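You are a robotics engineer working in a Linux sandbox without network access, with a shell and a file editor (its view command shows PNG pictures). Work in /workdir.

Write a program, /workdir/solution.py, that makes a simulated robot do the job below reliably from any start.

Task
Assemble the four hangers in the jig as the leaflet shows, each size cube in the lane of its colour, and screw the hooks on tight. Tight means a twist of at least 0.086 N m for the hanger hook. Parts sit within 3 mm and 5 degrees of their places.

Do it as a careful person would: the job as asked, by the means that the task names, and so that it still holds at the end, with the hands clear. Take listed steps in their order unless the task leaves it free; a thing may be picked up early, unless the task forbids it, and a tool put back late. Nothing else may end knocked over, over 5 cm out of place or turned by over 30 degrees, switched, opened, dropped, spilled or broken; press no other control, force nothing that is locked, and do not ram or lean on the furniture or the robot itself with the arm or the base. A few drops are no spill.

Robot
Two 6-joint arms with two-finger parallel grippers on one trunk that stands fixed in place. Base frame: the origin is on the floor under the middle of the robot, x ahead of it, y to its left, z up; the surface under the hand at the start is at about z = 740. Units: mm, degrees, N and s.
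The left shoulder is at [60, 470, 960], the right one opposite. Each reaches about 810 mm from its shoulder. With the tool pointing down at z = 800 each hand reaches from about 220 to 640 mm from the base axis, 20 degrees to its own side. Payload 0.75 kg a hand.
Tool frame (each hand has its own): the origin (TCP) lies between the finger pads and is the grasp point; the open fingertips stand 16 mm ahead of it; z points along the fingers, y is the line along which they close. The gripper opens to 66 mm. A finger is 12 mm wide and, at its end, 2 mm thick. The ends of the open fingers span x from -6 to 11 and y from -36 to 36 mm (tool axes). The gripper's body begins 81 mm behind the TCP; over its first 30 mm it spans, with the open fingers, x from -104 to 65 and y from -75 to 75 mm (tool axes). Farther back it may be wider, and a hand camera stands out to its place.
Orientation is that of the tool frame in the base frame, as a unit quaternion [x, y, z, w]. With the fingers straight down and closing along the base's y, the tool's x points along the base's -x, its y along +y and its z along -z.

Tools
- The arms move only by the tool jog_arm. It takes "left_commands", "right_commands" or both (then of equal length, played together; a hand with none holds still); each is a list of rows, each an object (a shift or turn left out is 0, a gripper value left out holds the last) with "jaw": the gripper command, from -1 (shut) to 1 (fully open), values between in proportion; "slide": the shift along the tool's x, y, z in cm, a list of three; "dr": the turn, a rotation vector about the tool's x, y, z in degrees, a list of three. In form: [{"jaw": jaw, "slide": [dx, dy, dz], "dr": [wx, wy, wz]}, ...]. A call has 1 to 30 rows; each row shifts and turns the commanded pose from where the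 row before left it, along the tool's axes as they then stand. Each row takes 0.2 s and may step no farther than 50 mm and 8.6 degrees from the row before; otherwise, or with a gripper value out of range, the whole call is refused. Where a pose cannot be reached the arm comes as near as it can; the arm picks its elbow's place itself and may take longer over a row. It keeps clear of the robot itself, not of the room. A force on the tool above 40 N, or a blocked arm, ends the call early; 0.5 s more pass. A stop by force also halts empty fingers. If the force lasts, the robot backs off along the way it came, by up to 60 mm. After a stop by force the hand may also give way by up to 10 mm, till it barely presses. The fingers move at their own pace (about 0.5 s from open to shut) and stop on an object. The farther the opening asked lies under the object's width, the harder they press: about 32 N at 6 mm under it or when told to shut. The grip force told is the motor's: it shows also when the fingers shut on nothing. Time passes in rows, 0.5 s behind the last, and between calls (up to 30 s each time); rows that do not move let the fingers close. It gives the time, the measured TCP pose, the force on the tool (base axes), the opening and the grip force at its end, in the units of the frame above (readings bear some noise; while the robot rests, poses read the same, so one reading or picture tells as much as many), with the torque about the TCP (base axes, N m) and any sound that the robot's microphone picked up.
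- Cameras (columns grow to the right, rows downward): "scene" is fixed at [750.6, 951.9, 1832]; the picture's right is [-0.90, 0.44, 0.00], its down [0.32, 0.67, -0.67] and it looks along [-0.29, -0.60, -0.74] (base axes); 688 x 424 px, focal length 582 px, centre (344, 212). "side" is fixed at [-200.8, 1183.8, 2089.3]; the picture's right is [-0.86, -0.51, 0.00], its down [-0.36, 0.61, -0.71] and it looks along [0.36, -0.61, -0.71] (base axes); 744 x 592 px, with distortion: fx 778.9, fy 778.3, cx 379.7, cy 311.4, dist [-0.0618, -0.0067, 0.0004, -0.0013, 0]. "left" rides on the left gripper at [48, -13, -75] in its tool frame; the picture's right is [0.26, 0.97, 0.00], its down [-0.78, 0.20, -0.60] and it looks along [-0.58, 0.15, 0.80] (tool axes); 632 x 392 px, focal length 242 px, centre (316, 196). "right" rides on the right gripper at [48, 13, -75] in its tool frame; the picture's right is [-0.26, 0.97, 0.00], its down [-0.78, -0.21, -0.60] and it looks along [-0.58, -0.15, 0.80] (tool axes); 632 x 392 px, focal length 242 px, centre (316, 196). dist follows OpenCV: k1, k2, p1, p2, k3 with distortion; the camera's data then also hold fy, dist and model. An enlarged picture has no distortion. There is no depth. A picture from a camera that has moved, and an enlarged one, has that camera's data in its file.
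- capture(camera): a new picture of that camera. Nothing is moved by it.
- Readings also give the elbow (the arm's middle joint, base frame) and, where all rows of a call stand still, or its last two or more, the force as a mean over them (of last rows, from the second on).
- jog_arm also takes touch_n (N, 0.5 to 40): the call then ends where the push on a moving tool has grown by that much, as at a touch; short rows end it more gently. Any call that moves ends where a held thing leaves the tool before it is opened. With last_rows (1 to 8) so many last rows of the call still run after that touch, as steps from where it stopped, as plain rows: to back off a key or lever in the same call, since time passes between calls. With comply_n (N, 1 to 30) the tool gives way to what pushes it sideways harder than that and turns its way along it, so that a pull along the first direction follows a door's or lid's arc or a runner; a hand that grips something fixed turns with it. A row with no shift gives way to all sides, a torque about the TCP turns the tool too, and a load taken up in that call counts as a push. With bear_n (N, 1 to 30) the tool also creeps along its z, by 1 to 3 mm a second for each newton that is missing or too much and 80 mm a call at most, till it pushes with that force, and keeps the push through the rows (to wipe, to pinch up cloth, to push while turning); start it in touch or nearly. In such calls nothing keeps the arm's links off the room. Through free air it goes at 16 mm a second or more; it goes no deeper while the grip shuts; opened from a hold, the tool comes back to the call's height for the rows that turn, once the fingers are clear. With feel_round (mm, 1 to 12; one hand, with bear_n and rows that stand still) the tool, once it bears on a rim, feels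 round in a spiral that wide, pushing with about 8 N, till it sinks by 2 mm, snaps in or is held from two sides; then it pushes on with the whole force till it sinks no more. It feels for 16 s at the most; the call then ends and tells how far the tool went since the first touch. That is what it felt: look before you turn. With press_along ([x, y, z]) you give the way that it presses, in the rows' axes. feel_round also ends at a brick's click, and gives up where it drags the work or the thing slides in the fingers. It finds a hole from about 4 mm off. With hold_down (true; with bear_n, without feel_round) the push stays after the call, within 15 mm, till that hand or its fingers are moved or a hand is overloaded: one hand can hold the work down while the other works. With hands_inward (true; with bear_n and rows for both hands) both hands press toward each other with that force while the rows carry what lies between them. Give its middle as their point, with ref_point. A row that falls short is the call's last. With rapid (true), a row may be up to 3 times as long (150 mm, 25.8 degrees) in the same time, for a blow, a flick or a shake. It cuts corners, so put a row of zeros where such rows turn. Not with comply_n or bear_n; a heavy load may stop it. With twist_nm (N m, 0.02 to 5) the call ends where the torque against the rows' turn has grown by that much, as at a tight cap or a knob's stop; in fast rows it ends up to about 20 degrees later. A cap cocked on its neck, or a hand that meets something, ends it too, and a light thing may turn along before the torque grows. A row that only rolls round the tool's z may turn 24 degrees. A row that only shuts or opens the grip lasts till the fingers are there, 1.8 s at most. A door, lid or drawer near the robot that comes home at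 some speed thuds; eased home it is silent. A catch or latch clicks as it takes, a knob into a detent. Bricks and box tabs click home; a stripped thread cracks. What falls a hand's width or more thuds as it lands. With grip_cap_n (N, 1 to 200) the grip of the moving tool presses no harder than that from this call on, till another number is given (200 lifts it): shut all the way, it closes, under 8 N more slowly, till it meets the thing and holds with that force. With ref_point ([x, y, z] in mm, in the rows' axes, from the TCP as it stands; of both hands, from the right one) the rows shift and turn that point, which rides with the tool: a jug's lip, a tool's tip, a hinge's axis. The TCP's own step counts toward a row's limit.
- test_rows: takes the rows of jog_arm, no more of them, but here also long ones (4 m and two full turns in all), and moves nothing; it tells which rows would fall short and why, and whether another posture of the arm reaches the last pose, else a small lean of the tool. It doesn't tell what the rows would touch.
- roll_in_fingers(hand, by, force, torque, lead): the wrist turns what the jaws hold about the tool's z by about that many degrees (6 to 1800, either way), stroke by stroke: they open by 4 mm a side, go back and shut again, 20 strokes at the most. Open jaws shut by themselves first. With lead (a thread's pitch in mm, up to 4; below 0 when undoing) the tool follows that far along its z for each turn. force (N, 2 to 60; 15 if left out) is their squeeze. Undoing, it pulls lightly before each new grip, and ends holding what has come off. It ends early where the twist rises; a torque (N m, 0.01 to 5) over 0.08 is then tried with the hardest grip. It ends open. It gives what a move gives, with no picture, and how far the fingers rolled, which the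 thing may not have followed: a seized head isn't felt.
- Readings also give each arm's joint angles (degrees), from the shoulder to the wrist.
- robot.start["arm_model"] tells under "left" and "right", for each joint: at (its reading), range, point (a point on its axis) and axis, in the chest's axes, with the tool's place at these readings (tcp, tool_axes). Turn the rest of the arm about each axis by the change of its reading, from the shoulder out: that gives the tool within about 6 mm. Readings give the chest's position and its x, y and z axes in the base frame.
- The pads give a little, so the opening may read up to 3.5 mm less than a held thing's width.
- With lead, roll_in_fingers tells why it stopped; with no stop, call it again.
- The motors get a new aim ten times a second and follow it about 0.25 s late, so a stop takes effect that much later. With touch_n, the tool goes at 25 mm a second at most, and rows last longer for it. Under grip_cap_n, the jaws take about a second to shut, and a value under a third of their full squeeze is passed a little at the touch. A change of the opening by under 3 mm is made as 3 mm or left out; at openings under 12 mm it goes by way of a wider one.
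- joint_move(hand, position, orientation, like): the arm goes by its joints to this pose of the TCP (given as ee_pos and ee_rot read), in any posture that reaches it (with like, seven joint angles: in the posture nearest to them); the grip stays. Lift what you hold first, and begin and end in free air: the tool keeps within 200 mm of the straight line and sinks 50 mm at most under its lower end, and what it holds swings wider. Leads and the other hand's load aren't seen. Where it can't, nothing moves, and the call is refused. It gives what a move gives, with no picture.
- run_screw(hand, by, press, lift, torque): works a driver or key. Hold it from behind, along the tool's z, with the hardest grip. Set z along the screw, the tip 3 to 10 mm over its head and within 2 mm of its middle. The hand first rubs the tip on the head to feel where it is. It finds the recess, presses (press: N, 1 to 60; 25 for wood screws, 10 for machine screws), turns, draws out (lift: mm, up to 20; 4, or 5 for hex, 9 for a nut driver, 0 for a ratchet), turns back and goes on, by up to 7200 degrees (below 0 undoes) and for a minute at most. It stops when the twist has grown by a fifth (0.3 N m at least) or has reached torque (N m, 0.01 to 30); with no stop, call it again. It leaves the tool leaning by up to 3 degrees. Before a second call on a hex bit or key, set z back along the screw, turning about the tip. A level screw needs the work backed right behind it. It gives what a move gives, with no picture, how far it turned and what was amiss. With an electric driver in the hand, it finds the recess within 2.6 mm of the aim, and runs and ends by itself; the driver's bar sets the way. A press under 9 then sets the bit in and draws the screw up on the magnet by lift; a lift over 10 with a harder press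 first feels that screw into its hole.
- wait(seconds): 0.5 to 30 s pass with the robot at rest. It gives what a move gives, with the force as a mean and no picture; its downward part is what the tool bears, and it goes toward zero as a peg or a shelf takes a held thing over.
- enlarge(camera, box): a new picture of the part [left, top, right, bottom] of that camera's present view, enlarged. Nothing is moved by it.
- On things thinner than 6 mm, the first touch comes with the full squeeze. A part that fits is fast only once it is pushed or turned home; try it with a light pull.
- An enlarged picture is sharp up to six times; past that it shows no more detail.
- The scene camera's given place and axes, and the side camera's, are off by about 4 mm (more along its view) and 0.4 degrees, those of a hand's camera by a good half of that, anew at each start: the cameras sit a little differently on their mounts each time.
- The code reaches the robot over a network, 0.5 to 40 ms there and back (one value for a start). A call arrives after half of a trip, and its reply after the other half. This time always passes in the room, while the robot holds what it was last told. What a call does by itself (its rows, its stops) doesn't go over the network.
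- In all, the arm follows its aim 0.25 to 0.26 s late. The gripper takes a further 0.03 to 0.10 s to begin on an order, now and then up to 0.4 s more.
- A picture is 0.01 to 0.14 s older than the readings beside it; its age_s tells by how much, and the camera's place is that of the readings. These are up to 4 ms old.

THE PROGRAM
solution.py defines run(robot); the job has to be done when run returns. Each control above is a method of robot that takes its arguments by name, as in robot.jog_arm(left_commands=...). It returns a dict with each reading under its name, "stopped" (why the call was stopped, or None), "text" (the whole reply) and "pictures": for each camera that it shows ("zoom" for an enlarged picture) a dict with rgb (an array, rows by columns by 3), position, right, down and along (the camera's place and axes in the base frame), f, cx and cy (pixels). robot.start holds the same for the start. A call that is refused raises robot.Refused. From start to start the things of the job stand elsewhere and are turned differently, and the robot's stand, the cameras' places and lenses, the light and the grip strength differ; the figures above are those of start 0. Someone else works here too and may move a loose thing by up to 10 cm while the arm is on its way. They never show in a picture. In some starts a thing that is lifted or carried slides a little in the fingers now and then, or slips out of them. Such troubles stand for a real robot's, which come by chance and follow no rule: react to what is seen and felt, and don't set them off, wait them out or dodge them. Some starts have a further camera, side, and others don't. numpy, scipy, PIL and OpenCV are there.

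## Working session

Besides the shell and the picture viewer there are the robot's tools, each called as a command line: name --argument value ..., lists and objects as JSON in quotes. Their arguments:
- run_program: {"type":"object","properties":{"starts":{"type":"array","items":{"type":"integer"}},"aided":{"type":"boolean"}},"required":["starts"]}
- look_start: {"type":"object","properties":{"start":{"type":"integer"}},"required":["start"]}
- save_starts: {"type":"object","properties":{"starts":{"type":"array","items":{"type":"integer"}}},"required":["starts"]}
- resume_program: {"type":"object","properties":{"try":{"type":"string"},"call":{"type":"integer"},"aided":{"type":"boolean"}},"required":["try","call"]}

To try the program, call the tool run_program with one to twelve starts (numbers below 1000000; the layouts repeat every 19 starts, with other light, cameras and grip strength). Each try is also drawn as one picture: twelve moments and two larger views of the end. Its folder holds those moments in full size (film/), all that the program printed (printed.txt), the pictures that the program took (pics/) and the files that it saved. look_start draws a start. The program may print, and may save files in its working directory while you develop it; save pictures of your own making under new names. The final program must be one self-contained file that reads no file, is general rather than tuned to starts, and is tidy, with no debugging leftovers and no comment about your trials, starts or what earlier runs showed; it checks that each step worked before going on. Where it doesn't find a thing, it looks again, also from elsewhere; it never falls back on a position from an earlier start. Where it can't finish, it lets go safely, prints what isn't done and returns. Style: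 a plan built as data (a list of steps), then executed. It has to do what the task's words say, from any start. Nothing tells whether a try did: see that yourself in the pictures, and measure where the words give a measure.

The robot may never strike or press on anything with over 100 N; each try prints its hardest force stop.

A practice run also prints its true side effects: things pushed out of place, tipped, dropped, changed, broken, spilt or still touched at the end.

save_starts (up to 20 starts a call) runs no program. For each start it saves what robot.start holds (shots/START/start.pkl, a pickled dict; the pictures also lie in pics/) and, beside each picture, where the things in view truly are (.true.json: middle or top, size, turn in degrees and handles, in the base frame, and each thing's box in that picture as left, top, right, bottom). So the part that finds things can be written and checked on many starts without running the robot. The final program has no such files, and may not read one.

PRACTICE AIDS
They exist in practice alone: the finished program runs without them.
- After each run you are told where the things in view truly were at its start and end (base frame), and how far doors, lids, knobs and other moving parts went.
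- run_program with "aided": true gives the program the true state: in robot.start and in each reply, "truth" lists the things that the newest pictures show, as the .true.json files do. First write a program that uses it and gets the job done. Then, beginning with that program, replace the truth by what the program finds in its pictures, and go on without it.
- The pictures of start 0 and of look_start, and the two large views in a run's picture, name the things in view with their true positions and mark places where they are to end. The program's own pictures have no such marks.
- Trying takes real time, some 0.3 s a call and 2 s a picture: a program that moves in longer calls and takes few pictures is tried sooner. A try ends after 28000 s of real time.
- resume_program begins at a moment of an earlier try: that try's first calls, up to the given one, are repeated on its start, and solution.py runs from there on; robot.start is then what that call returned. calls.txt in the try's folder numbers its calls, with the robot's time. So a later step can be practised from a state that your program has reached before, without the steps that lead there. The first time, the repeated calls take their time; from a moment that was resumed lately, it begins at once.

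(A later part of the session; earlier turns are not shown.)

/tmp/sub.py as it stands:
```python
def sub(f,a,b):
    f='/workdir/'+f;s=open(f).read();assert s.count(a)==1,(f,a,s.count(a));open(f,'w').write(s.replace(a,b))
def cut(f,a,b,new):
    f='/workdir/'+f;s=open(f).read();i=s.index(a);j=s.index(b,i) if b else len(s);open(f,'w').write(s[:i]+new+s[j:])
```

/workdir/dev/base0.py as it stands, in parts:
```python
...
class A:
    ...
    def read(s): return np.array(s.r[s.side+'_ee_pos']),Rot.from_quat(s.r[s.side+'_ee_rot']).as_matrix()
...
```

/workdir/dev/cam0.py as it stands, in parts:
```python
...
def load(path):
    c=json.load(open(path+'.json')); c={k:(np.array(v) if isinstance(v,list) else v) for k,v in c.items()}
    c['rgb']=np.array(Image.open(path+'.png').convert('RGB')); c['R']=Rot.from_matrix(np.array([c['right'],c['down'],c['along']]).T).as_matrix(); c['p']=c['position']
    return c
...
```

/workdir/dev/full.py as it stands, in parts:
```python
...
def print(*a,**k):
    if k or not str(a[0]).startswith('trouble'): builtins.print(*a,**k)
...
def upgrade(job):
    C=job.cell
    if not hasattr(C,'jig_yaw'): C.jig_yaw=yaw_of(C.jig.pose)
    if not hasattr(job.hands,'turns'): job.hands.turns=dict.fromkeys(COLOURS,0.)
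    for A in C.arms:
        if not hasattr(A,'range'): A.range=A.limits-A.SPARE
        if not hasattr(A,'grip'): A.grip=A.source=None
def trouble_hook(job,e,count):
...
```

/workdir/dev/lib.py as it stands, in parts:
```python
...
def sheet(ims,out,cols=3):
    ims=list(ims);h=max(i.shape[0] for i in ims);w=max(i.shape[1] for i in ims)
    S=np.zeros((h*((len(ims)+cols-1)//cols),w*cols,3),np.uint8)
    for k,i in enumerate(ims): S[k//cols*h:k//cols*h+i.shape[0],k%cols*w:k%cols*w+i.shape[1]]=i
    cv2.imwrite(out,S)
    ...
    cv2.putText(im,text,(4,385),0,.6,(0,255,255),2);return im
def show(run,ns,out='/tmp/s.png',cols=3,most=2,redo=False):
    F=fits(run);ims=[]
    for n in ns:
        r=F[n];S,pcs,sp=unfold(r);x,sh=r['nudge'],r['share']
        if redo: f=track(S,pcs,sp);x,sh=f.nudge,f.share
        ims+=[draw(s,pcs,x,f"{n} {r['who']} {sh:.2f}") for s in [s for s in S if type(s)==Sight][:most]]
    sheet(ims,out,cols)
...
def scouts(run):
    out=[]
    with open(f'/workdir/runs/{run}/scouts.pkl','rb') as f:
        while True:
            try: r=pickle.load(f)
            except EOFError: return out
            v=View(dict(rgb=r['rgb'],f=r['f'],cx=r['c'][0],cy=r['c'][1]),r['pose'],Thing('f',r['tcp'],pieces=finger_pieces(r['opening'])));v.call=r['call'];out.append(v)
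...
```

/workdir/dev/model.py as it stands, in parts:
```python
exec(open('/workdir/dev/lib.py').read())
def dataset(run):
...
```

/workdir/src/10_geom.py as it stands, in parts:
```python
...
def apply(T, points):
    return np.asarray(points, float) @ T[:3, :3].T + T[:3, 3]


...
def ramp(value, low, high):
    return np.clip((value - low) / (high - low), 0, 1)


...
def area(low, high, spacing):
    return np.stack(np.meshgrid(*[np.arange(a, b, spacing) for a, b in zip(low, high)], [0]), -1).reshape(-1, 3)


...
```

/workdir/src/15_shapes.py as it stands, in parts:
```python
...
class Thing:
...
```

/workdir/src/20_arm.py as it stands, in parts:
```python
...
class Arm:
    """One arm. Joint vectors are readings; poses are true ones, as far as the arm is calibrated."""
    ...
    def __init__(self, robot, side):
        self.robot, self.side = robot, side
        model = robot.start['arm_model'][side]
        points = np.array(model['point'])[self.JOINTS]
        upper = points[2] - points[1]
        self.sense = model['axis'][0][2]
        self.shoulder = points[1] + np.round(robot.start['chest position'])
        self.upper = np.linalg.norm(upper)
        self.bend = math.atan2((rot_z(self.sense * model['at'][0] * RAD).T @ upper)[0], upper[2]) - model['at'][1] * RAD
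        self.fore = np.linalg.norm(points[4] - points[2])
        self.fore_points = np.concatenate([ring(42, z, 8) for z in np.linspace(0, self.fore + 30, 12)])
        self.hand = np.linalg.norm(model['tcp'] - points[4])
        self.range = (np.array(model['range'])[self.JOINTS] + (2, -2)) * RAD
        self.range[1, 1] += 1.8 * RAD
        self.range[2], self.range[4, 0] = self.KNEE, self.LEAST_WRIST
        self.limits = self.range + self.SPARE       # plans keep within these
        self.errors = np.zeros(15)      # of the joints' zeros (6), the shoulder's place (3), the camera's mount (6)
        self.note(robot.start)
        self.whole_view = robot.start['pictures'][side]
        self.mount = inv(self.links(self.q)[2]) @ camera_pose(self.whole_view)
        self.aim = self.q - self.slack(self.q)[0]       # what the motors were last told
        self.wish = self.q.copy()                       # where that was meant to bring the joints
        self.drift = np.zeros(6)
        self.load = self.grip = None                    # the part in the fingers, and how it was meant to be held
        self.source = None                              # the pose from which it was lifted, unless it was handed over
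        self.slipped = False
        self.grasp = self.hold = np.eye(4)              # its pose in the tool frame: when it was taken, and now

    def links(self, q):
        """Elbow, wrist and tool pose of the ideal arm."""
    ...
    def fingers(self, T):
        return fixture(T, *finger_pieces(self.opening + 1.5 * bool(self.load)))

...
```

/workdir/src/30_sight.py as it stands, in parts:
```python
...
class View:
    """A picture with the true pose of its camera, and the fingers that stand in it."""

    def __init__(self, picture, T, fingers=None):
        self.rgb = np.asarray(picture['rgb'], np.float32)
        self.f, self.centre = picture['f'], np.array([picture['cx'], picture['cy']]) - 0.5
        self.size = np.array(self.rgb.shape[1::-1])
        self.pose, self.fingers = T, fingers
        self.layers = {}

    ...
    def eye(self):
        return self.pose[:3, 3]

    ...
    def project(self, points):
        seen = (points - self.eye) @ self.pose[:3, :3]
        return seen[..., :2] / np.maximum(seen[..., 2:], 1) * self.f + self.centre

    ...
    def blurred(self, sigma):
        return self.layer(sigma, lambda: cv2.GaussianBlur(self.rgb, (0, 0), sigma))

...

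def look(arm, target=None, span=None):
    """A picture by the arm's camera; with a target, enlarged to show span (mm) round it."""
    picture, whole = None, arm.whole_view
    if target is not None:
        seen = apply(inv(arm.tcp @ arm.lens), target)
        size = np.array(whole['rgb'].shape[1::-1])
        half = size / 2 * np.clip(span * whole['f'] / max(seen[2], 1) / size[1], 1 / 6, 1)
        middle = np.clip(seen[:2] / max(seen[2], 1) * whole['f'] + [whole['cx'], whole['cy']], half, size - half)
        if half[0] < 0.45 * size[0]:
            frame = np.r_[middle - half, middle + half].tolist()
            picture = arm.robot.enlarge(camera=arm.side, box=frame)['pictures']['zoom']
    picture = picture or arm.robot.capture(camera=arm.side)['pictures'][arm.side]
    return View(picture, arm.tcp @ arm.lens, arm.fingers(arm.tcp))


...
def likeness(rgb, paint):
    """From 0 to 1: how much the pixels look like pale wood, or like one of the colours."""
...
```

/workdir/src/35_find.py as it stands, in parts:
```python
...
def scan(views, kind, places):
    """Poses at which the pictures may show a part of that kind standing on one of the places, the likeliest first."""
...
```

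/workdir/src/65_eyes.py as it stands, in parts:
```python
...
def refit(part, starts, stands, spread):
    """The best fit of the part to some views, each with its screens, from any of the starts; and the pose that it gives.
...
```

```bash
cd /workdir; cat > /tmp/e.py <<'E'
exec(open('/tmp/sub.py').read())
sub('src/30_sight.py','''    def __init__(self, picture, T, fingers=None):
        self.rgb = np.asarray(picture['rgb'], np.float32)
''','''    def __init__(self, picture, T, fingers=None, gains=1.0):
        rgb = np.asarray(picture['rgb'], np.float32)
        self.rgb = np.minimum(rgb * (gains + (1 - gains) * ramp(rgb, 215, 255)), 255).astype(np.float32)
''')
sub('src/30_sight.py','''def look(arm, target=None''','''def white_balance(view):
    """The gains that take a camera's colour cast out of its pictures, with the dark fingers as the reference."""
    mask = np.zeros(view.rgb.shape[:2], np.uint8)
    for piece in view.fingers.pieces:
        cv2.fillConvexPoly(mask, cv2.convexHull(view.project(apply(view.fingers.pose, piece.corners)).astype(np.int32)), 1)
    pixels = view.rgb[mask > 0]
    grey = pixels[pixels.sum(1) < np.percentile(pixels.sum(1), 55)].mean(0)
    return (np.array([1.08, 1, 0.935]) * grey[1] / grey) ** 0.8


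def look(arm, target=None''')
sub('src/30_sight.py','arm.tcp @ arm.lens, arm.fingers(arm.tcp))','arm.tcp @ arm.lens, arm.fingers(arm.tcp), arm.gains)')
sub('src/20_arm.py','''        self.grasp = self.hold = np.eye(4)              # its pose in the tool frame: when it was taken, and now
''','''        self.grasp = self.hold = np.eye(4)              # its pose in the tool frame: when it was taken, and now
        self.gains = white_balance(View(self.whole_view, self.tcp @ self.lens, self.fingers(self.tcp)))
''')
sub('dev/full.py',"        if not hasattr(A,'grip')","        if not hasattr(A,'gains'): A.gains=1.0\n        if not hasattr(A,'grip')")
E
python3 /tmp/e.py; cat > /tmp/wb3.py <<'E'
exec(open('/workdir/dev/lib.py').read())
class R: pass
r=R();r.start=pickle.load(open('/workdir/shots/208/start.pkl','rb'));A=Arm(r,'left');print(A.gains,Arm(r,'right').gains)
S=scouts('049_start208')[:4];ims=[]
for g in (1.0,A.gains):
    V=[View(dict(rgb=v.rgb,f=v.f,cx=v.centre[0]+.5,cy=v.centre[1]+.5),v.pose,v.fingers,g) for v in S]
    pl=area((300,160),(690,500),3);pl[:,2]=752
    for T in islice(scan(V[:3],'bar',pl),6):
        p=Thing('bar',T);f,P=refit(p,[T],[(v,[]) for v in V[:3]],(3,4,1,.3,.3,2.5));print(P[:3,3],round(f.share,2),f.sought)
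    ims+=[V[0].rgb[...,::-1].astype(np.uint8),np.repeat((255*likeness(V[0].blurred(.7),'wood'))[...,None],3,2).astype(np.uint8)]
    print()
sheet(ims,'/tmp/s.png',2)
E
python3 /tmp/wb3.py; sed -n 1,110p src/35_find.py
```

```text
[0.96 1.   1.14] [1.08 1.   1.  ]

[430.91 335.12 751.62] 0.67 355
[485.87 335.54 751.53] 0.79 317
[541.41 335.73 750.91] 0.79 295
[430.93 335.14 751.58] 0.67 355
[595.78 336.1  751.41] 0.68 283
[485.36 422.24 751.68] 0.53 283



# ---------------------------------------------------------------- finding things in pictures

def spot_jig(view):
    """The jig's rough pose, from its row of colour patches; None if fewer than three show."""
    spots = [(LANES[colour], middle) for colour in COLOURS for middle, area in blobs(view, colour, FLOOR_Z)
             if 1200 < area < 4500]
    best = []
    for (lane_a, a), (lane_b, b) in product(spots, spots):
        if lane_b > lane_a and 0.8 < np.linalg.norm(b - a) / (lane_b - lane_a) < 1.25:
            row = sorted({lane: p for lane, p in spots
                          if np.linalg.norm(a + (b - a) * (lane - lane_a) / (lane_b - lane_a) - p) < 15}.items())
            best = max(best, row, key=len)
    if len(best) < 3:
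        return None
    across = best[-1][1] - best[0][1]
    R = rot_z(math.atan2(across[1], across[0]))
    return pose(R, np.mean([p - R @ (lane, 60, 0) for lane, p in best], axis=0))


def match_jig(view, T):
    """Of the poses round T, the one at which the jig's patches show best, whatever stands on them."""
    spots, scores = area((-120, -120), (121, 121), 4), []
    turns = [T @ pose(rot_z(angle)) for angle in degrees(-30, 30, 3)]
    for turned in turns:
        total = 0
        for colour, (aside, along) in product(COLOURS, product((-27, -16, 16, 27), (24, 36, 60, 84, 96))):
            pixels = np.clip(view.project(spots + apply(turned, (LANES[colour] + aside, along, 0))), 0, view.size - 1).astype(int)
            inside = abs(aside) < 21 and 30 < along < 90
            total = total + ramp(view.tint(colour)[pixels[:, 1], pixels[:, 0]], 0.1, 0.3) * (1 if inside else -0.7)
        scores.append(total)
    turn, spot = divmod(int(np.argmax(scores)), len(spots))
    return shifted(turns[turn], spots[spot])


class LabelSight(Sight):
    """A sight of the jig in which the middles of its white labels count."""

    def middle(self, T, label):
        for half in ((12, 16), (8.5, 13), (8.5, 13)):
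            spots = label + np.stack(np.meshgrid(*[np.arange(-h, h + 0.1, 0.4) for h in half], [0]), -1)[:, :, 0]
            pixels = self.view.project(apply(T, spots))
            rgb = sample(self.view.rgb, pixels)
            white = np.maximum(rgb[..., 2] - 1.15 * np.percentile(rgb[..., 2], 45) - 3, 0) * (spots[..., 0] > -127.5)
            label = (spots * white[..., None]).sum((0, 1)) / white.sum() if white.sum() > 1 else label
        extent = np.sqrt(((spots - label) ** 2 * white[..., None]).sum((0, 1)) / max(white.sum(), 1))
        whole = (self.view.shows(pixels, 1).all() and 2.8 < extent[0] < 4.3 and 4.6 < extent[1] < 6.2
                 and (rgb[..., 0] < 0.55 * np.median(rgb[..., 0])).mean() < 0.003)
        return label if whole else None

    def evidence(self, pieces, x, doubt):
        T = nudged(self.pose, x)
        pairs = [(label, seen) for label in LABELS if (seen := self.middle(T, label)) is not None] * 8
        labels, seen = np.reshape(pairs, (-1, 2, 3)).transpose(1, 0, 2)
        J = slopes(lambda y: self.view.project(apply(nudged(self.pose, y), labels)).ravel(), x)
        found = (self.view.project(apply(T, seen)) - self.view.project(apply(T, labels))).ravel() + J @ x
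        return J, np.outer(found, np.ones(STEPS)), np.full((len(J), STEPS), 1 / STEPS), np.full(len(J), 0.6)


def measure_empty_jig(view):
    """The pose of the empty jig and the fit that gave it, in a view whose own pose may be some degrees off."""
    T = spot_jig(view)
    if T is None:
        return None
    for kinds, spread in (((Sight,), (6, 6, 12, 4, 4, 3)), ((Sight, LabelSight), (3, 3, 4, 2, 2, 1))):
        blocks = [Thing('jig', T, pieces=SHAPES['jig'][1:])]
        fit = track([kind(view, T, blocks) for kind in kinds], PATCHES, spread)
        T = nudged(T, fit.nudge)
    return (T, fit) if fit.agreeing > 50 and fit.share > 0.5 else None


def skeleton(corners, spacing):
    """Points along a line through the corners, and its direction at each."""
    corners = np.array(corners, float)
    found = [(a + share * (b - a), unit(b - a)) for a, b in zip(corners, corners[1:])
             for count in [max(1, round(np.linalg.norm(b - a) / spacing))] for share in (np.arange(count) + 0.5) / count]
    return np.array(found).transpose(1, 0, 2)


# The middle line of a part, how far beside it the ground shows, points just within and past its ends, and a point on its axis.
ENDS = [(0, y, 10) for y in (-116, 116, -134, 134)]
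SKELETONS = {
    'bar': (skeleton([(0, -110, 6), (0, 110, 6)], 20), 15, ENDS, 6),
    'yoke': (skeleton([(0, -110, 12), (0, -30, 43), (0, 30, 43), (0, 110, 12)], 20), 19, ENDS, 43),
    'hook': (skeleton([piece.corners[0] for piece in SHAPES['hook'][2:]] + [SHAPES['hook'][-1].corners[1]], 10), 7, [], 17),
}


def presence(view, kind, points):
    """How much the picture looks like that kind of part at the points; below zero where they are not in sight."""
    def make():
        if kind == 'hook':
            grey = shades(view.blurred(0.6))[..., 0]
            found = ramp(cv2.morphologyEx(grey, cv2.MORPH_GRADIENT, np.ones((3, 3))), 0.1, 0.45)
        else:
            found = likeness(view.blurred(0.8), 'wood')
        found = cv2.GaussianBlur(found, (0, 0), 0.8)
        for piece in view.fingers.pieces:
            cv2.fillConvexPoly(found, cv2.convexHull(view.project(apply(view.fingers.pose, piece.corners)).astype(np.int32)), -1)
        found[[0, -1]] = found[:, [0, -1]] = -1
        return found

    pixels = np.clip(view.project(points) + 0.5, 0, view.size - 1).astype(int)
    return view.layer((kind == 'hook', 'presence'), make)[pixels[..., 1], pixels[..., 0]]


def scan(views, kind, places):
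    """Poses at which the pictures may show a part of that kind standing on one of the places, the likeliest first."""
    (line, directions), beside, ends, height = SKELETONS[kind]
```

View /tmp/s.png

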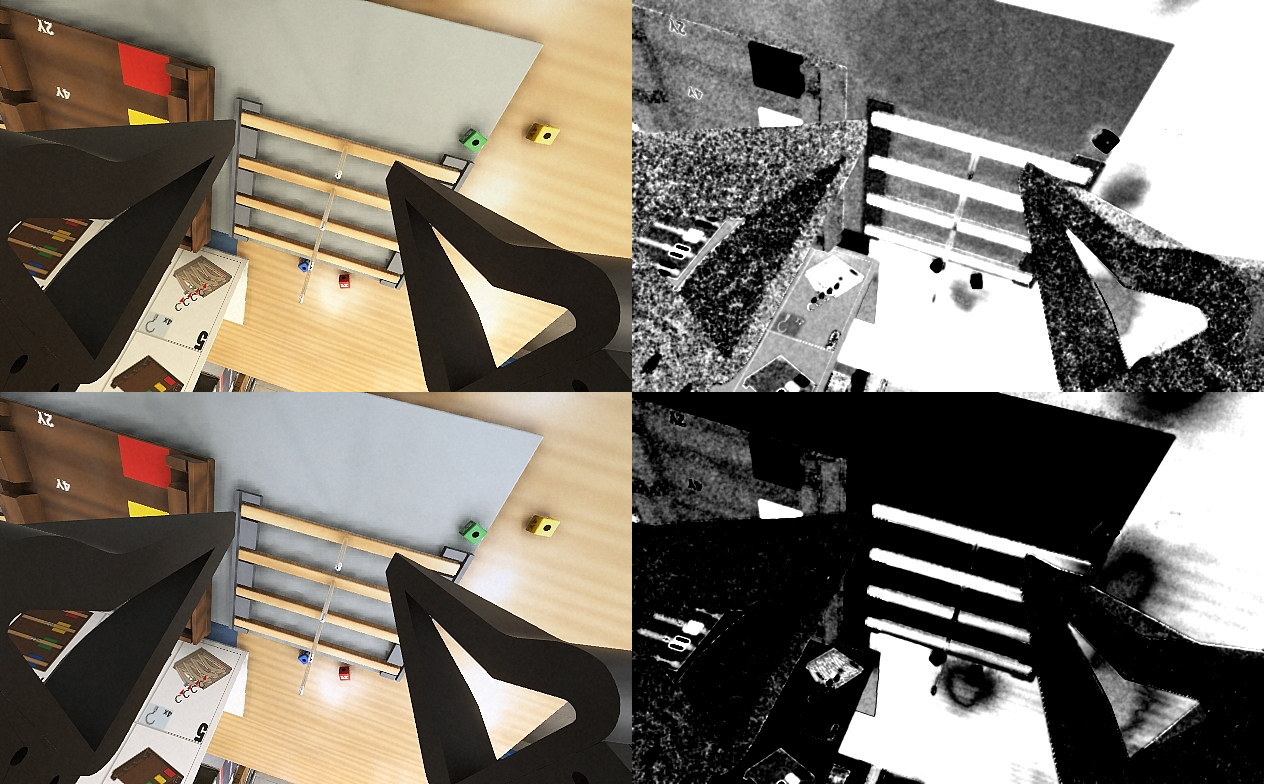

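```bash
cd /workdir; sed -n '/^def fork_pose/,$p' src/60_plan.py; for s in 204 216; do echo == $s; grep -n -E "fork|TROUBLE|stroke|SHORTFALL|turns|tighten|\[" runs/049_start$s/log.txt | grep -E "fork|TROUBLE|stroke|SHORTFALL|turns|tighten|call" | awk -F: '{ $1=""; print}' | cut -c1-260 | tail -n 150 | grep -B14 -A8 -m1 -E "does not reach|SHORTFALL|left the tool"; done
```

```text
def fork_pose(top, heading, tilt, roll):
    """The hand astride the top of a hook's loop, which lies on the axis of the last joint."""
    R = hand_axes(heading, tilt, roll)
    return pose(R, top - 5 * R[:, 2])


def fork_stance(arm, top, room=None):
    """Cost, heading and tilt of the best stance from which the hand can roll a hook through half a turn."""
    best = (math.inf, 0, 0)
    for tilt, turn in product(degrees(0, 45, 5), degrees(-45, 45, 15)):
        heading = arm.bearing(top) + turn
        poses = [fork_pose(top, heading, tilt, roll) for roll in degrees(-90, 120, 30)]
        cost = max(reach_cost(arm, T, backed(T, 35)) for T in poses[::len(poses) - 1])
        if room and cost < best[0]:
            free = min(room.clearance(arm.points(T, 66), 20) for T in poses)
            cost += math.inf if free < 5 else 2 * (1 - free / 20) ** 2
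        best = min(best, (cost, heading, tilt))
    return best


def side_pinch(arms, cube, room):
    """The arm and the tool pose, from the side, that pinch a cube at this pose under its hook most easily."""
    def cost(arm, T):
        way = [T @ pose(p=-back * UP) for back in (0, 20, 40, 60)]
        return reach_cost(arm, *way) + max(squeeze_cost(room, X, 27, 0) for X in way)

    poses = [cube @ A @ astride((0, 0, 1), hand_axes(0, side * tilt), 3.5)
             for A in spins(4) for side in (-1, 1) for tilt in degrees(40, 60, 5)]
    options = [(cost(arm, T), arm, T) for arm, T in product(arms, poses)]
    least, arm, T = min(options, key=lambda option: option[0])
    if least == math.inf:
        raise Trouble('there is no room to square the cube')
    return arm, T


def far_lane_cost(arm, jig):
    """What the hardest lane costs the arm that sets the yokes and the hooks, with the jig at this pose."""
    lane = max((jig @ pose(p=(x, 0, 0)) for x in LANES.values()), key=lambda T: np.linalg.norm(T[:3, 3] - arm.shoulder))

    def least(kind, height, count, rise):
        how, poses = HANDLING[kind], [raised(lane, height) @ A for A in spins(count)]
        return min(grip_cost(arm, grip, poses, rise, how.hover)[0] for grip in how.grips)

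    return (least('yoke', BAR_TOP, 2, 60) + least('hook', CUBE_TOP, 24, 25)
            + fork_stance(arm, apply(lane, (0, 0, CUBE_TOP + LOOP_TOP)))[0])
== 204
  1296  895 f449    fork 0.07 48 10 -58
  1389  953 f451    stroke 12 False -17 0.01 5.3 [ 0.1 -0.7  1.1]
  1390  954 f451      tighten -11 -0.02 5.3
  1392  955 f451      tighten -4 0.0 5.3
  1393  956 f451      tighten 3 0.05 4.9
  1394  957 f451      tighten 9 0.08 6.1
  1398  960 f451    stroke 13 False 19 0.15 4.6 [0.4 1.  0.6]
  1399  961 f451      tighten 27 0.13 6.5
  1401  962 f451      tighten 33 0.27 7.6
  1402  963 f451      tighten 38 0.42 8.4
  1405  965 f451    turns 6.25248211021855 twist 0.4152580408153246
 [screw_green call 970 t 1410 cpu 139]
 [hook_blue call 1011 t 1453 cpu 144]
  1465 1014 f484    fork 0.18 10 40 -83
  1482 1031 f486 TROUBLE the right arm does not reach
 [screw_blue_t0 call 1032 t 1482 cpu 144]
  1492 1035 f486    SHORTFALL ['right hand out of reach, approached as far as the arm can  row 7 (row 7  joint 5 at its end (1 is at the shoulder); short by 6.0 mm and 6.0 degrees)'] [ 58.99  54.48  15.3  -44.4  121.31 -20.49]
  1492 1035 f486 TROUBLE the right arm was stopped  it fell short
 [screw_blue_t1 call 1036 t 1492 cpu 145]
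  1505 1044 f492 TROUBLE the right arm does not reach
 [screw_blue_t2 call 1045 t 1505 cpu 147]
  1520 1053 f498 TROUBLE the right arm does not reach
 [screw_blue_t3 call 1054 t 1520 cpu 149]
== 216
  1054  780 f384    fork 0.18 30 30 -63
  1155  840 f386    stroke 12 False 3 -0.03 5.1 [0.7 1.7 0. ]
  1157  841 f386      tighten 9 0.03 5.1
  1158  842 f386      tighten 16 -0.01 5.5
  1160  843 f386      tighten 23 -0.03 6.0
  1162  844 f386      tighten 30 0.05 5.5
  1165  847 f386    stroke 13 False 43 0.19 4.1 [ 0.1 -0.4 -2. ]
  1166  848 f386      tighten 50 0.13 6.2
  1168  849 f386      tighten 56 0.24 7.1
  1169  850 f386      tighten 62 0.46 8.5
  1172  852 f386    turns 6.270859096033613 twist 0.4597809294587262
 [screw_green call 857 t 1179 cpu 107]
 [hook_yellow call 900 t 1223 cpu 113]
  1235  903 f419    fork 0.23 6 45 -86
  1244  912 f421 TROUBLE the right arm was stopped  stopped in row 1 (right hand)  the held thing left the tool; the commanded pose is now the measured one
 [screw_yellow_t0 call 913 t 1244 cpu 114]
  1263  920 f425 TROUBLE the right arm does not reach
 [screw_yellow_t1 call 921 t 1263 cpu 116]
  1272  927 f429 TROUBLE the right arm does not reach
 [screw_yellow_t2 call 928 t 1272 cpu 117]
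  1283  934 f433 TROUBLE the right arm does not reach
 [screw_yellow_t3 call 935 t 1283 cpu 119]
  1295  941 f437 TROUBLE the right arm does not reach
```

```bash
cd /workdir; sed -n 1012,1037p runs/049_start204/calls.txt | cut -c1-200; head -3 runs/049_start204/moves.txt; grep -E "^ *10(1[2-9]|2[0-9]|3[0-6]) " runs/049_start204/moves.txt | cut -c1-250; cat dev/debug.py | head -70
```

```text
1012 1454.5 s jog_arm
1013 1461.1 s jog_arm
1014 1465.4 s jog_arm
1015 1465.4 s enlarge
1016 1465.5 s capture
1017 1467.3 s jog_arm
1018 1468.0 s jog_arm
1019 1468.9 s jog_arm
1020 1469.8 s jog_arm
1021 1472.1 s jog_arm
1022 1473.2 s jog_arm
1023 1474.4 s jog_arm
1024 1475.1 s jog_arm
1025 1476.2 s jog_arm
1026 1477.3 s jog_arm
1027 1478.1 s jog_arm
1028 1479.4 s jog_arm
1029 1480.5 s jog_arm
1030 1481.2 s jog_arm
1031 1482.4 s jog_arm
1032 1482.4 s enlarge
1033 1483.1 s jog_arm
1034 1490.3 s jog_arm
1035 1492.3 s jog_arm
1036 1493.0 s jog_arm
1037 1496.2 s jog_arm
   1 l travel  n10 dt 2.6 q [  6.6 -17.6 114.4   0.   83.6   6.7] miss [-0.03  0.47 -0.18  0.01  0.14  0.15] mm [ 0.8 -0.  -1.2] F [ 2.3 -0.7  0.7]
   3 r travel  n19 dt 4.4 q [  6.7 -18.  114.7  -0.1  83.5   6.7] miss [ 0.11  0.06  0.17 -0.1  -0.04  0.12] mm [-0.5  0.1 -1.2] F [2.6 0.5 0.3]
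   5 r travel  n16 dt 3.7 q [50.  15.8 83.2  0.  71.4  0.1] miss [-0.01  0.    0.14  0.03  0.24  0.12] mm [-0.9 -1.1 -0.9] F [-2.3 -2.3 -0.1]
1012 r come_to n 1 dt 1.4 q [ 48.6  10.7  96.6  12.2  61.8 145.1] miss [ 0.04 -0.1  -0.2  -0.07  0.06  0.04] mm [0.4 0.6 1.9] F [ 0.4  0.5 -0.5]
1014 r travel  n49 dt10.9 q [ 71.    8.9 108.  -43.3  54.6  10.1] miss [ 0.06  1.01 -0.94  0.59  0.77  0.36] mm [ 0.2  1.9 -3.3] F [-0.2  0.4  0.3]
1017 r glide   n 5 dt 1.9 q [ 67.8  12.9 107.9 -45.4  50.1  11.3] miss [-0.01  0.92 -0.96  0.89  1.02  0.19] mm [ 0.5  0.6 -3.3] F [-0.1  0.4  0.8]
1018 r glide   n 1 dt 0.7 q [ 67.8  12.7 108.3 -46.   49.8  11.8] miss [-0.01  0.71 -0.57  0.3   0.69  0.69] mm [ 0.8  0.  -2.8] F [-0.1  3.  -1.4]
1019 r glide   n 1 dt 0.9 q [ 67.9  12.3 108.7 -46.5  49.3  11.6] miss [ 0.06  0.32 -0.18 -0.2   0.21  0.48] mm [ 0.4  0.4 -1.1] F [ 0.5  1.7 -0.8]
1020 r screw   n 1 dt 0.9 q [ 67.9  12.3 108.7 -46.4  49.4  11.5] miss [ 0.08  0.32 -0.2  -0.09  0.32  0.44] mm [ 0.1  0.2 -1.2] F [ 1.1  0.  -0.7]
1022 r screw   n 1 dt 1.1 q [ 67.7  12.2 108.7 -45.4  49.3 175.7] miss [ -0.09   0.22  -0.2    0.92   0.25 164.54] mm [-0.7 -0.6 -2.1] F [ 0.   0.7 -2.3]
1023 r screw   n 1 dt 1.2 q [ 67.7  12.1 108.7 -45.3  49.3 175.5] miss [ -0.12   0.15  -0.18   1.04   0.18 164.42] mm [-0.9 -0.6 -1.9] F [ 0.8  0.4 -2.8]
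1025 r screw   n 1 dt 1.1 q [ 67.6  12.1 108.3 -44.7  49.5 175.4] miss [ -0.22   0.14  -0.56   1.63   0.44 164.32] mm [-0.5 -0.3 -0.7] F [ 0.   0.1 -0.2]
1026 r screw   n 1 dt 1.1 q [ 67.5  12.1 108.3 -44.9  49.5 175.6] miss [ -0.28   0.11  -0.53   1.45   0.39 164.52] mm [ 0.2 -0.4 -0.2] F [ 0.3  0.4 -0.8]
1028 r screw   n 1 dt 1.3 q [ 67.4  12.1 108.  -44.   49.6 175. ] miss [ -0.44   0.12  -0.86   2.31   0.55 163.89] mm [ 0.3 -0.3  0.1] F [-0.9 -0.1 -0.8]
1029 r screw   n 1 dt 1.1 q [ 67.3  12.1 108.  -44.   49.7 175.1] miss [ -0.48   0.09  -0.9    2.31   0.56 164.02] mm [ 0.6 -0.3  0.6] F [-0.8  0.4  0.4]
1031 r screw   n 1 dt 1.2 q [ 67.1  12.  107.7 -43.7  49.6 175.4] miss [ -0.71   0.02  -1.16   2.61   0.51 164.31] mm [2.  0.  2.1] F [ 0.6  1.3 -0.1]
1033 r scout   n 1 dt 0.7 q [ 67.1  12.  107.7 -43.7  49.6 175.4] miss [ -0.71   0.02  -1.17   2.61   0.51 164.31] mm [2.  0.1 2.2] F [ 1.3  0.3 -0.7]
1035 r travel  n54 dt 9.2 q [ 59.   54.5  15.3 -44.4 121.3 -20.5] miss [0. 0. 0. 0. 0. 0.] mm [0. 0. 0.] F [0.8 1.  0.5]

# ---- dev only
import pickle,sys,types,os,time
def _register():
    m=types.ModuleType('<run_path>');m.__dict__.update(globals());sys.modules['<run_path>']=m
class Counting:
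    def __init__(s,robot,n=0): s._r=robot;s.n=n;s.start=robot.start;s.Refused=robot.Refused;s.t=0;s.last=None
    def __getattr__(s,k):
        f=getattr(s._r,k)
        def g(**kw):
            s.n+=1;r=f(**kw);s.t=r.get('t',s.t);s.last=r;return r
        return g
class _P(pickle.Pickler):
    def persistent_id(s,o): return 'robot' if isinstance(o,Counting) else None
def checkpoint(name,obj,robot):
    _register()
    with open(f'ck_{name}.pkl','wb') as f: _P(f).dump((obj,robot.n,robot.start))
    with open('log.txt','a') as f: print(f'[{name} call {robot.n} t {robot.t:.0f} cpu {time.process_time():.0f}]',file=f)
def restore(path,robot):
    _register();R=Counting(robot)
    class U(pickle.Unpickler):
        def persistent_load(s,p): return R
    obj,R.n,R.start=U(open(path,'rb')).load();return obj,R
np.set_printoptions(precision=2,suppress=True,linewidth=200)
```

```bash
cd /workdir; sed -n '1,/^def fork_pose/p' src/60_plan.py; grep -h " fork " runs/049_*/log.txt | awk '{print $5,$6,$7,$8}' | tr '\n' ';'; grep -E "^ *(80[6-9]|81[0-6]) " runs/049_start202/moves.txt | cut -c1-200;  grep -E "^ *(90[6-9]|91[0-6]) " runs/049_start216/moves.txt | cut -c1-200; grep -B8 -A3 "left the tool" runs/049_start202/log.txt | cut -c1-200
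```

```text
# ---------------------------------------------------------------- choosing grips

TIP = np.array([2.5, 0.0, 16.0])        # the middle of the fingertips, in the tool frame
STEEPEST = 63 * RAD
LIFT, HEADROOM = 25.0, 17.0             # off the ground; above a stud before coming down


def astride(point, R, depth):
    """The tool pose with these axes at which the fingertips reach that far beyond the point."""
    return pose(R, point + depth * R[:, 2] - R @ TIP)


def backed(T, distance):
    """The hand drawn back between its pads' planes, halfway between its own axis and straight up."""
    return shifted(T, distance * unit(UP - T[2, 1] * T[:3, 1] - T[:3, 2]))


@dataclass(eq=False)
class Grip:
    """A way to hold a part."""
    pose: np.ndarray        # of the tool, in the part's frame
    width: float            # between the pads
    opening: int            # of the jaws, on the way in and out
    cost: float = 0.0
    stem: bool = False      # the pads lie on a round stem along the part's z
    fine: bool = True       # sure enough for fitting the part


@dataclass
class Handling:
    """How a kind of part is taken and set down."""
    grips: list
    alike: list             # turns that leave the part as it was
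    hover: float            # from how far the hand comes in
    entry: float            # how far above its place the part meets the stud or slot
    lead: tuple             # the point of the part that meets it
    play: float             # how far off that may be
    slide: float            # how far the part may slide in the fingers and still be carried
    skew: float             # by how many degrees it may seem turned when it is in place


HANDLING = {
    'bar': Handling([Grip(astride((0, 0, 72), hand_axes(h, t), 8), 5, 24, 0.6 * math.sin(h) ** 2, True)
                     for h in degrees(0, 170, 10) for t in degrees(0, 60, 7.5)],
                    spins(2), 50, BLOCK_TOP, (0, 0, 0), 1.0, 16, 5),
    'yoke': Handling([Grip(astride((0, -y, z), hand_axes(90 * RAD, t), 9), 14, 32, (y - 15) ** 2 / 2000)
                      for y, z in ((15, 47), (30, 43), (45, 36), (60, 30)) for t in degrees(-30, 60, 5)]
                     + [Grip(A @ astride((0, -90, 15), hand_axes(90 * RAD, t), 8), 14, 32, 3, fine=False)
                        for A in spins(2) for t in degrees(0, 60, 15)],
                     spins(2), 50, STUD_TOP - BAR_TOP - 34, (0, 0, 34), 0.9, 9, 5),
    'cube': Handling([Grip(astride((0, 0, 0), hand_axes(0, t), 3.5), 16, 27) for t in degrees(-175, 180, 5)]
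                     + [Grip(astride((0, 0, 0), rot_x(side * 90 * RAD) @ hand_axes(0, t), 3.5), 16, 27)
                        for side in (-1, 1) for t in degrees(0, 80, 10)],
                     spins(4), 50, STUD_TOP - YOKE_TOP, (0, 0, -8), 0.9, 5, 6),
    'hook': Handling([Grip(astride((0, 0, 9), hand_axes(h, t), 4), 13, 28, 0, True)
                      for h in (0, math.pi) for t in degrees(-30, 55, 5)]
                     + [Grip(astride((0, 0, 8), hand_axes(h, t), 2.5), 13, 28, 1.5, True)
                        for h in degrees(90, 270, 180) for t in degrees(35, 60, 5)],
                     spins(1), 85, STUD_TOP - CUBE_TOP, (0, 0, 0), 1.0, 6, 18),
}


def pinches(part):
    """Where and along which line a part can be pinched, in its own frame; how thick it is there, and what that costs."""
    X, Y = np.eye(3)[:2]
    if part.kind == 'cube':
        return [((0, 0, 0), part.pose[:3, :3].T @ rot_z(a) @ Y, 19.5, 0) for a in degrees(0, 165, 15)]
    if part.kind == 'hook':
        return ([((0, 0, 8), rot_z(a) @ Y, 13, 0) for a in degrees(0, 150, 30)]
                + [(p, line, 3.7, 2) for p, way in zip(*skeleton(HOOK_WIRE[2:], 12)) for line in (Y, np.cross(way, Y))])
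    if part.kind == 'bar':
        return ([((0, y, 6), line, width, abs(y) / 60) for y in (-85, -55, -25, 25, 55, 85) for line, width in ((X, 14), (UP, 12))]
                + [((0, 0, 45), line, 5, 1.5) for line in (X, Y)])
    middles = [np.c_[np.zeros(5), side * YOKE[1:6, 0], YOKE[1:6, 1:].mean(1)] for side in (-1, 1)]
    return [((a + b) / 2, line, width, abs(b[1]) / 60) for row in middles for a, b in zip(row, row[1:])
            for line, width in ((X, 14), (unit(np.cross(b - a, X)), 23))]


def rough_grips(part, room):
    """Grips that suit the way the part lies, only for bringing it somewhere better."""
    own, grips = Obstacles([part]), []
    for point, line, width, cost in pinches(part):
        across, opening = part.pose[:3, :3] @ line, round(width + 15)
        down = unit(across[2] * across - UP)
        for side, tilt in product((-1, 1), degrees(-60, 60, 10 if part.kind == 'cube' else 15)) if abs(across[2]) < 0.75 else ():
            R = rot_of(tilt * across) @ np.c_[np.cross(side * across, down), side * across, down]
            for depth in (7, 5, 3.5, 2):
                T = astride(apply(part.pose, point), R, depth)
                points = apply(T, hand_points(opening))
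                if own.clearance(points, 2) > 1.5 and room.clearance(points, 1) > 0.7:
                    flip = pose(rot_z(math.pi * (part.kind == 'yoke' and point[1] < 0)))      # to the end that fine grips leave free
                    grips.append(Grip(flip @ inv(part.pose) @ T, width, opening, cost + 2 / depth, fine=False))
                    break
    return grips


def reach_cost(arm, T, *near):
    """What it costs the arm to bring the tool to T, and from there to some poses nearby."""
    tilt = math.acos(np.clip(-T[2, 2], -1, 1))
    postures = []
    for X in (T, *near):
        q = arm.joints(X) if tilt < STEEPEST else None
        if q is None or postures and abs(q - postures[0]).max() > 45 * RAD:
            return math.inf
        postures.append(q)
    return 1.5 * max(map(arm.strain, postures)) + 0.4 * (tilt / STEEPEST) ** 2


def squeeze_cost(room, T, opening, hover):
    """What it costs to bring the open hand in to T past the obstacles. The fingertips may brush the ground."""
    points = apply(T, hand_points(opening))
    fingers, body = points[:-len(HAND_BODY)], points[-len(HAND_BODY):]
    body_room = room.clearance(body, 20)
    if body_room < 6 or room.clearance(fingers + 1.3 * UP, 2) < 1.5:
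        return math.inf
    way = [room.clearance(fingers + 5 * UP, 7)] + [room.clearance(apply(backed(T, share * hover), hand_points(opening)), 7)
                                                   for share in (0.3, 0.6)]
    return math.inf if min(way) < 1.5 else 2 * (1 - body_room / 20) ** 2 + 3 * (1 - min(way) / 7) ** 2


def grip_cost(arm, grip, poses, rise, hover, room=None, like=None):
    """The least cost of the grip with the part at one of the poses, and that pose. Turning away from like costs extra."""
    best, costs = (math.inf, None), []
    for P in poses:
        T = P @ grip.pose
        costs.append(grip.cost / 2 + reach_cost(arm, T, backed(T, hover), raised(T, rise)) if T[2, 2] < 0 else math.inf)
        if like is not None and costs[-1] < math.inf:
            costs[-1] += 0.5 * max(gap(P, like)[1] - math.pi / 2, 0)
    for cost, k in sorted(zip(costs, range(len(poses)))):
        if room and cost < best[0]:
            cost += squeeze_cost(room, poses[k] @ grip.pose, grip.opening, hover)
        if cost < best[0]:
            best = cost, poses[k]
    return best


def clashes(holds):
    """For each pair of an arm and a grip with each other one: zero if both can hold the part at once, else infinity."""
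    points = np.array([apply(grip.pose, np.concatenate([hand_points(40)[::6] - back * UP for back in (0, 40)])) for _, grip in holds])
    boxes = [box(*spans) for spans in HAND_BOXES] + [box((-12, 14), (-30, 30), (-15, 16)), box((-28, 28), (-55, 55), (-80, -15))]
    rooms = {grip: Obstacles([fixture(grip.pose, *boxes)]) for _, grip in holds}
    apart = {grip: room.distances(points.reshape(-1, 3)).reshape(len(holds), -1).min(1) > 12 for grip, room in rooms.items()}
    free = np.array([apart[grip] & [arm is not other for other, _ in holds] for arm, grip in holds])
    return np.where(free & free.T, 0, math.inf)


@dataclass
class Leg:
    """One carry: an arm takes the part, lying at start, with a grip, lifts it by rise and leaves it at goal."""
    arm: Arm
    grip: Grip
    start: np.ndarray
    rise: float
    goal: np.ndarray
    end: str                # 'place', 'slot', 'ground', or 'air' for the other hand to take it
    cost: float             # of the whole way, later legs included


def first_leg(cell, part, goals, stops=()):
    """The first leg of the cheapest way to one of the goals, by way of stops (pose and end) where the grip may change."""
    how, room, rise = HANDLING[part.kind], cell.scenery(part), cell.way_out(part)
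    givers = [arm for arm in cell.arms if arm.load is part]
    crowd = cell.obstacles(cell.other(givers[0]), part) if givers else room

    def at_start(arm, grip):
        poses = [part.pose @ A for A in how.alike if arm not in givers]
        return grip_cost(arm, grip, poses, rise * (not givers), how.hover, crowd)

    rough = [hold for hold in product(cell.arms, rough_grips(part, crowd))] if stops and not givers else []
    starts = {hold: at_start(*hold) for hold in [*product(cell.arms, how.grips), *rough]}
    rough = sorted((hold for hold in rough if starts[hold][0] < math.inf), key=lambda hold: starts[hold][0])[:120]
    holds = [*product(cell.arms, how.grips), *rough]

    def station(poses, end):
        headroom = {'place': how.entry, 'slot': how.entry, 'ground': LIFT, 'air': -HEADROOM}[end] + HEADROOM
        found = [grip_cost(arm, grip, poses * (grip.fine or end in ('ground', 'air')), headroom, how.hover, room, starts[arm, grip][1])
                 for arm, grip in holds]
        return np.array([cost for cost, _ in found]), [(T, end) for _, T in found]

    to_go, targets = station(goals, 'place')
    stations = [station([T] if end == 'air' else [T @ A for A in how.alike], end) for T, end in stops]
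    clash = clashes(holds) if any(end == 'air' for _, end in stops) else None
    for _ in range(3):
        for costs, ends in stations:
            onward = costs + to_go
            via = costs + 1.5 + ((clash + onward).min(1) if ends[0][1] == 'air' else onward.min())
            targets = [new if better else old for new, old, better in zip(ends, targets, via < to_go)]
            to_go = np.minimum(via, to_go)
    totals = to_go + 1.5 + [starts[hold][0] for hold in holds]
    best = int(np.argmin(totals))
    return Leg(*holds[best], starts[holds[best]][1], rise, *targets[best], totals[best]) if totals[best] < math.inf else None


def resting_places(cell, part):
    """Poses on free, level ground: for each way to turn the part, some that both arms reach and one handy for each arm."""
    upright = degrees(0, 359 / len(HANDLING[part.kind].alike), 15 if part.kind == 'cube' else 45)
    rolls = {'cube': (90,), 'hook': (-94.6, 94.6)}.get(part.kind, ()) * bool(part.pose[2, 2] < 0.8)
    turns = [rot_z(a) for a in upright] + [rot_z(a) @ rot_x(roll * RAD) for roll in rolls for a in degrees(0, 330, 30)]
    spots = cell.ground(apply(cell.bench.pose, [(x, y, 0) for x in (-238, -185, -145, -50, 30) for y in range(-420, 100, 40)]))
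    shared = sorted(spots, key=lambda p: max(np.linalg.norm(p - arm.shoulder) for arm in cell.arms) + 0.5 * abs(p[0] - 380))
    handy = [sorted(spots, key=lambda p: np.linalg.norm(p[:2] - (440, arm.shoulder[1] / 2))) for arm in cell.arms]
    room = cell.scenery(part)

    def free(R, spots):
        shape = part_points(part.kind) @ R.T
        for spot in spots:
            T = pose(R, spot - shape[:, 2].min() * UP)
            halo = (T[:3, 3] + shape[:, None] + ring(8, 0, 4)).reshape(-1, 3)
            if (np.ptp(cell.ground(halo)[:, 2]) == 0 and apply(inv(cell.bench.pose), halo)[:, 0].min() > -258
                    and room.clearance(halo + 5 * UP, 5) > 4.5):
                yield T

    return [T for R in turns for T in [*islice(free(R, shared), 0, 5, 2), *(T for row in handy for T in islice(free(R, row), 1))]]


def meeting_places():
    """Poses above the jig at which a bar or a yoke can go from hand to hand."""
    turns = [(yaw, roll) for yaw in (60, 90, 120) for roll in (-55, -35, 0, 35, 55)] + [(0, 0), (0, 35), (0, -35)]
    return [pose(rot_z(yaw * RAD) @ rot_y(roll * RAD), (460, 0, 910)) @ A for yaw, roll in turns for A in spins(2)]


def fork_pose(top, heading, tilt, roll):
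0.12 42 35 14;0.12 41 35 95;0.12 41 35 54;0.12 41 35 91;0.12 42 35 60;0.12 41 35 92;0.12 41 35 37;0.06 31 25 -62;0.11 51 15 -40;0.08 42 15 -64;0.14 47 35 -32;0.14 47 35 88;0.16 47 35 -89;0.06 37 25 -56;0.06 37 25 14;0.06 37 25 -17;0.06 37 25 27;0.06 37 25 -4;0.06 37 25 45;0.06 37 25 6;0.19 42 30 -52;0.09 48 10 -57;0.12 35 35 -24;0.12 35 35 60;0.12 35 35 -1;0.12 35 35 56;0.12 35 35 -4;0.12 35 35 -90;0.12 35 35 88;0.12 35 35 51;0.12 35 35 87;0.12 35 35 51;0.04 40 20 -47;0.21 30 30 22;0.03 35 10 40;0.04 24 20 -68;0.14 28 15 -78;0.07 48 10 -58;0.18 10 40 -83;0.06 19 25 -59;0.11 23 30 -70;0.11 28 15 28;0.0 34 0 18;0.12 51 35 25;0.04 47 20 -45;0.01 27 10 -63;0.01 27 10 14;0.01 27 10 -13;0.01 27 10 36;0.01 27 10 -22;0.01 27 10 29;0.01 27 10 -2;0.01 27 10 35;0.01 27 10 32;0.01 27 10 -20;0.01 27 10 33;0.01 27 10 -22;0.0 21 0 66;0.04 60 20 -37;0.01 41 10 -55;0.0 36 0 -60;0.0 29 0 -66;0.27 42 45 -12;0.2 31 35 14;0.06 52 25 -46;0.21 42 20 -54;0.26 42 20 28;0.23 42 20 -30;0.04 25 20 -66;0.18 30 30 -63;0.23 6 45 -86;0.0 42 0 -48; 806 r screw   n 1 dt 1.1 q [47.2 48.4 45.1 -1.  51.3 90.8] miss [ -0.7   -0.45  -0.     0.08   0.19 180.09] mm [ 5.7 -5.7  5. ] F [-0.1 -0.7  0.2]
 808 r screw   n 1 dt 0.9 q [ 47.4  48.4  45.1  -1.2  50.8 -89. ] miss [-0.54 -0.41 -0.07 -0.08 -0.28  0.28] mm [ 5.7 -3.6  5.9] F [0.  0.5 1.7]
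 810 r screw   n 1 dt 1.1 q [47.3 48.5 45.1 -1.  51.  91.3] miss [ -0.59  -0.38  -0.06   0.1   -0.06 180.6 ] mm [ 5.3 -4.1  5.1] F [0.3 0.2 0.1]
 812 r glide   n 2 dt 0.9 q [ 48.   48.9  44.8  -1.   51.  -89.2] miss [ 0.11  0.04 -0.36  0.11 -0.05  0.12] mm [-0.3  2.   2.2] F [-3.2 -4.1 -0.6]
 813 r glide   n 1 dt 0.8 q [ 47.9  48.6  45.4  -1.1  50.9 -89.6] miss [-0.01 -0.25  0.23  0.04 -0.23 -0.27] mm [0.1 0.  1.7] F [ 3.4  4.6 -0.2]
 814 r screw   n 1 dt 1.8 q [ 47.7  48.1  45.9  -1.3  50.7 -89.3] miss [0. 0. 0. 0. 0. 0.] mm [0. 0. 0.] F [-2.6 -3.7 -0.4]
 906 r glide   n 5 dt 2.0 q [ 64.3  21.   97.6 -51.6  49.4   6.9] miss [-0.14  0.54 -0.84  0.78  0.01  0.  ] mm [ 1.2  2.5 -1.3] F [ 0.1 -1.2  1.2]
 907 r glide   n 1 dt 0.8 q [ 64.4  20.7  98.3 -51.9  49.3   6.9] miss [-0.05  0.26 -0.2   0.48 -0.05  0.  ] mm [-0.1  0.5 -2. ] F [ 0.6  3.3 -0.5]
 908 r glide   n 1 dt 0.7 q [ 64.5  20.7  98.3 -52.2  49.5   7.1] miss [ 0.    0.23 -0.18  0.15  0.09  0.18] mm [ 0.1  0.4 -1.2] F [ 0.7  1.5 -1.1]
 909 r screw   n 1 dt 1.5 q [ 64.5  20.5  98.3 -52.   49.5   7.2] miss [ 0.02  0.1  -0.15  0.37  0.15  0.32] mm [-0.5  0.1 -0.7] F [ 1.4  2.8 -0.8]
 911 r screw   n 1 dt 1.1 q [ 64.6  20.5  98.4 -51.5  49.6 175.2] miss [  0.14   0.03  -0.09   0.89   0.24 168.3 ] mm [-2.4  0.1 -1.4] F [-0.3  0.3 -1.1]
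 912 r screw   n 1 dt 1.1 q [ 64.5  20.4  98.4 -51.5  49.7 175.5] miss [0. 0. 0. 0. 0. 0.] mm [0. 0. 0.] F [ 0.7  1.3 -1.7]
 914 r scout   n 1 dt 1.0 q [ 64.5  20.5  98.3 -51.4  49.8 175.5] miss [-0.01  0.01 -0.04  0.07  0.02 -0.03] mm [0. 0. 0.] F [-0.6 -0.1 -0.1]
 916 r travel  n46 dt11.0 q [ 51.6  41.3  47.7   1.3 114.9 -13.4] miss [ 0.13  0.58 -0.44 -0.17  0.23  0.25] mm [ 0.   0.9 -2.7] F [-2.6 -4.  -1. ]
 1098  773 f330      tighten 105 0.01 5.5
 1099  774 f330      tighten 111 0.0 5.5
 1100  775 f330      tighten 119 0.02 5.5
 1130  794 f330    stroke 4 False -45 0.03 5.1 [ 1.  -0.5 -1.1]
 1131  795 f330      tighten -39 0.03 5.1
 1132  796 f330      tighten -31 0.02 5.1
 1133  797 f330      tighten -24 -0.03 5.1
 1134  798 f330      tighten -18 0.01 5.1
 1159  814 f330 TROUBLE the right arm was stopped: stopped in row 1 (right hand): the held thing left the tool; the commanded pose is now the measured one
[screw_blue_t1 call 815 t 1159 cpu 101]
 1168  818 f330    tour 56 0.56 [ 420.46  166.92 1056.2 ]
 1173  820 f332    jig seen [ 1.67  0.02 -0.78] [ 0.01 -0.01  0.31] 0.81 94
```

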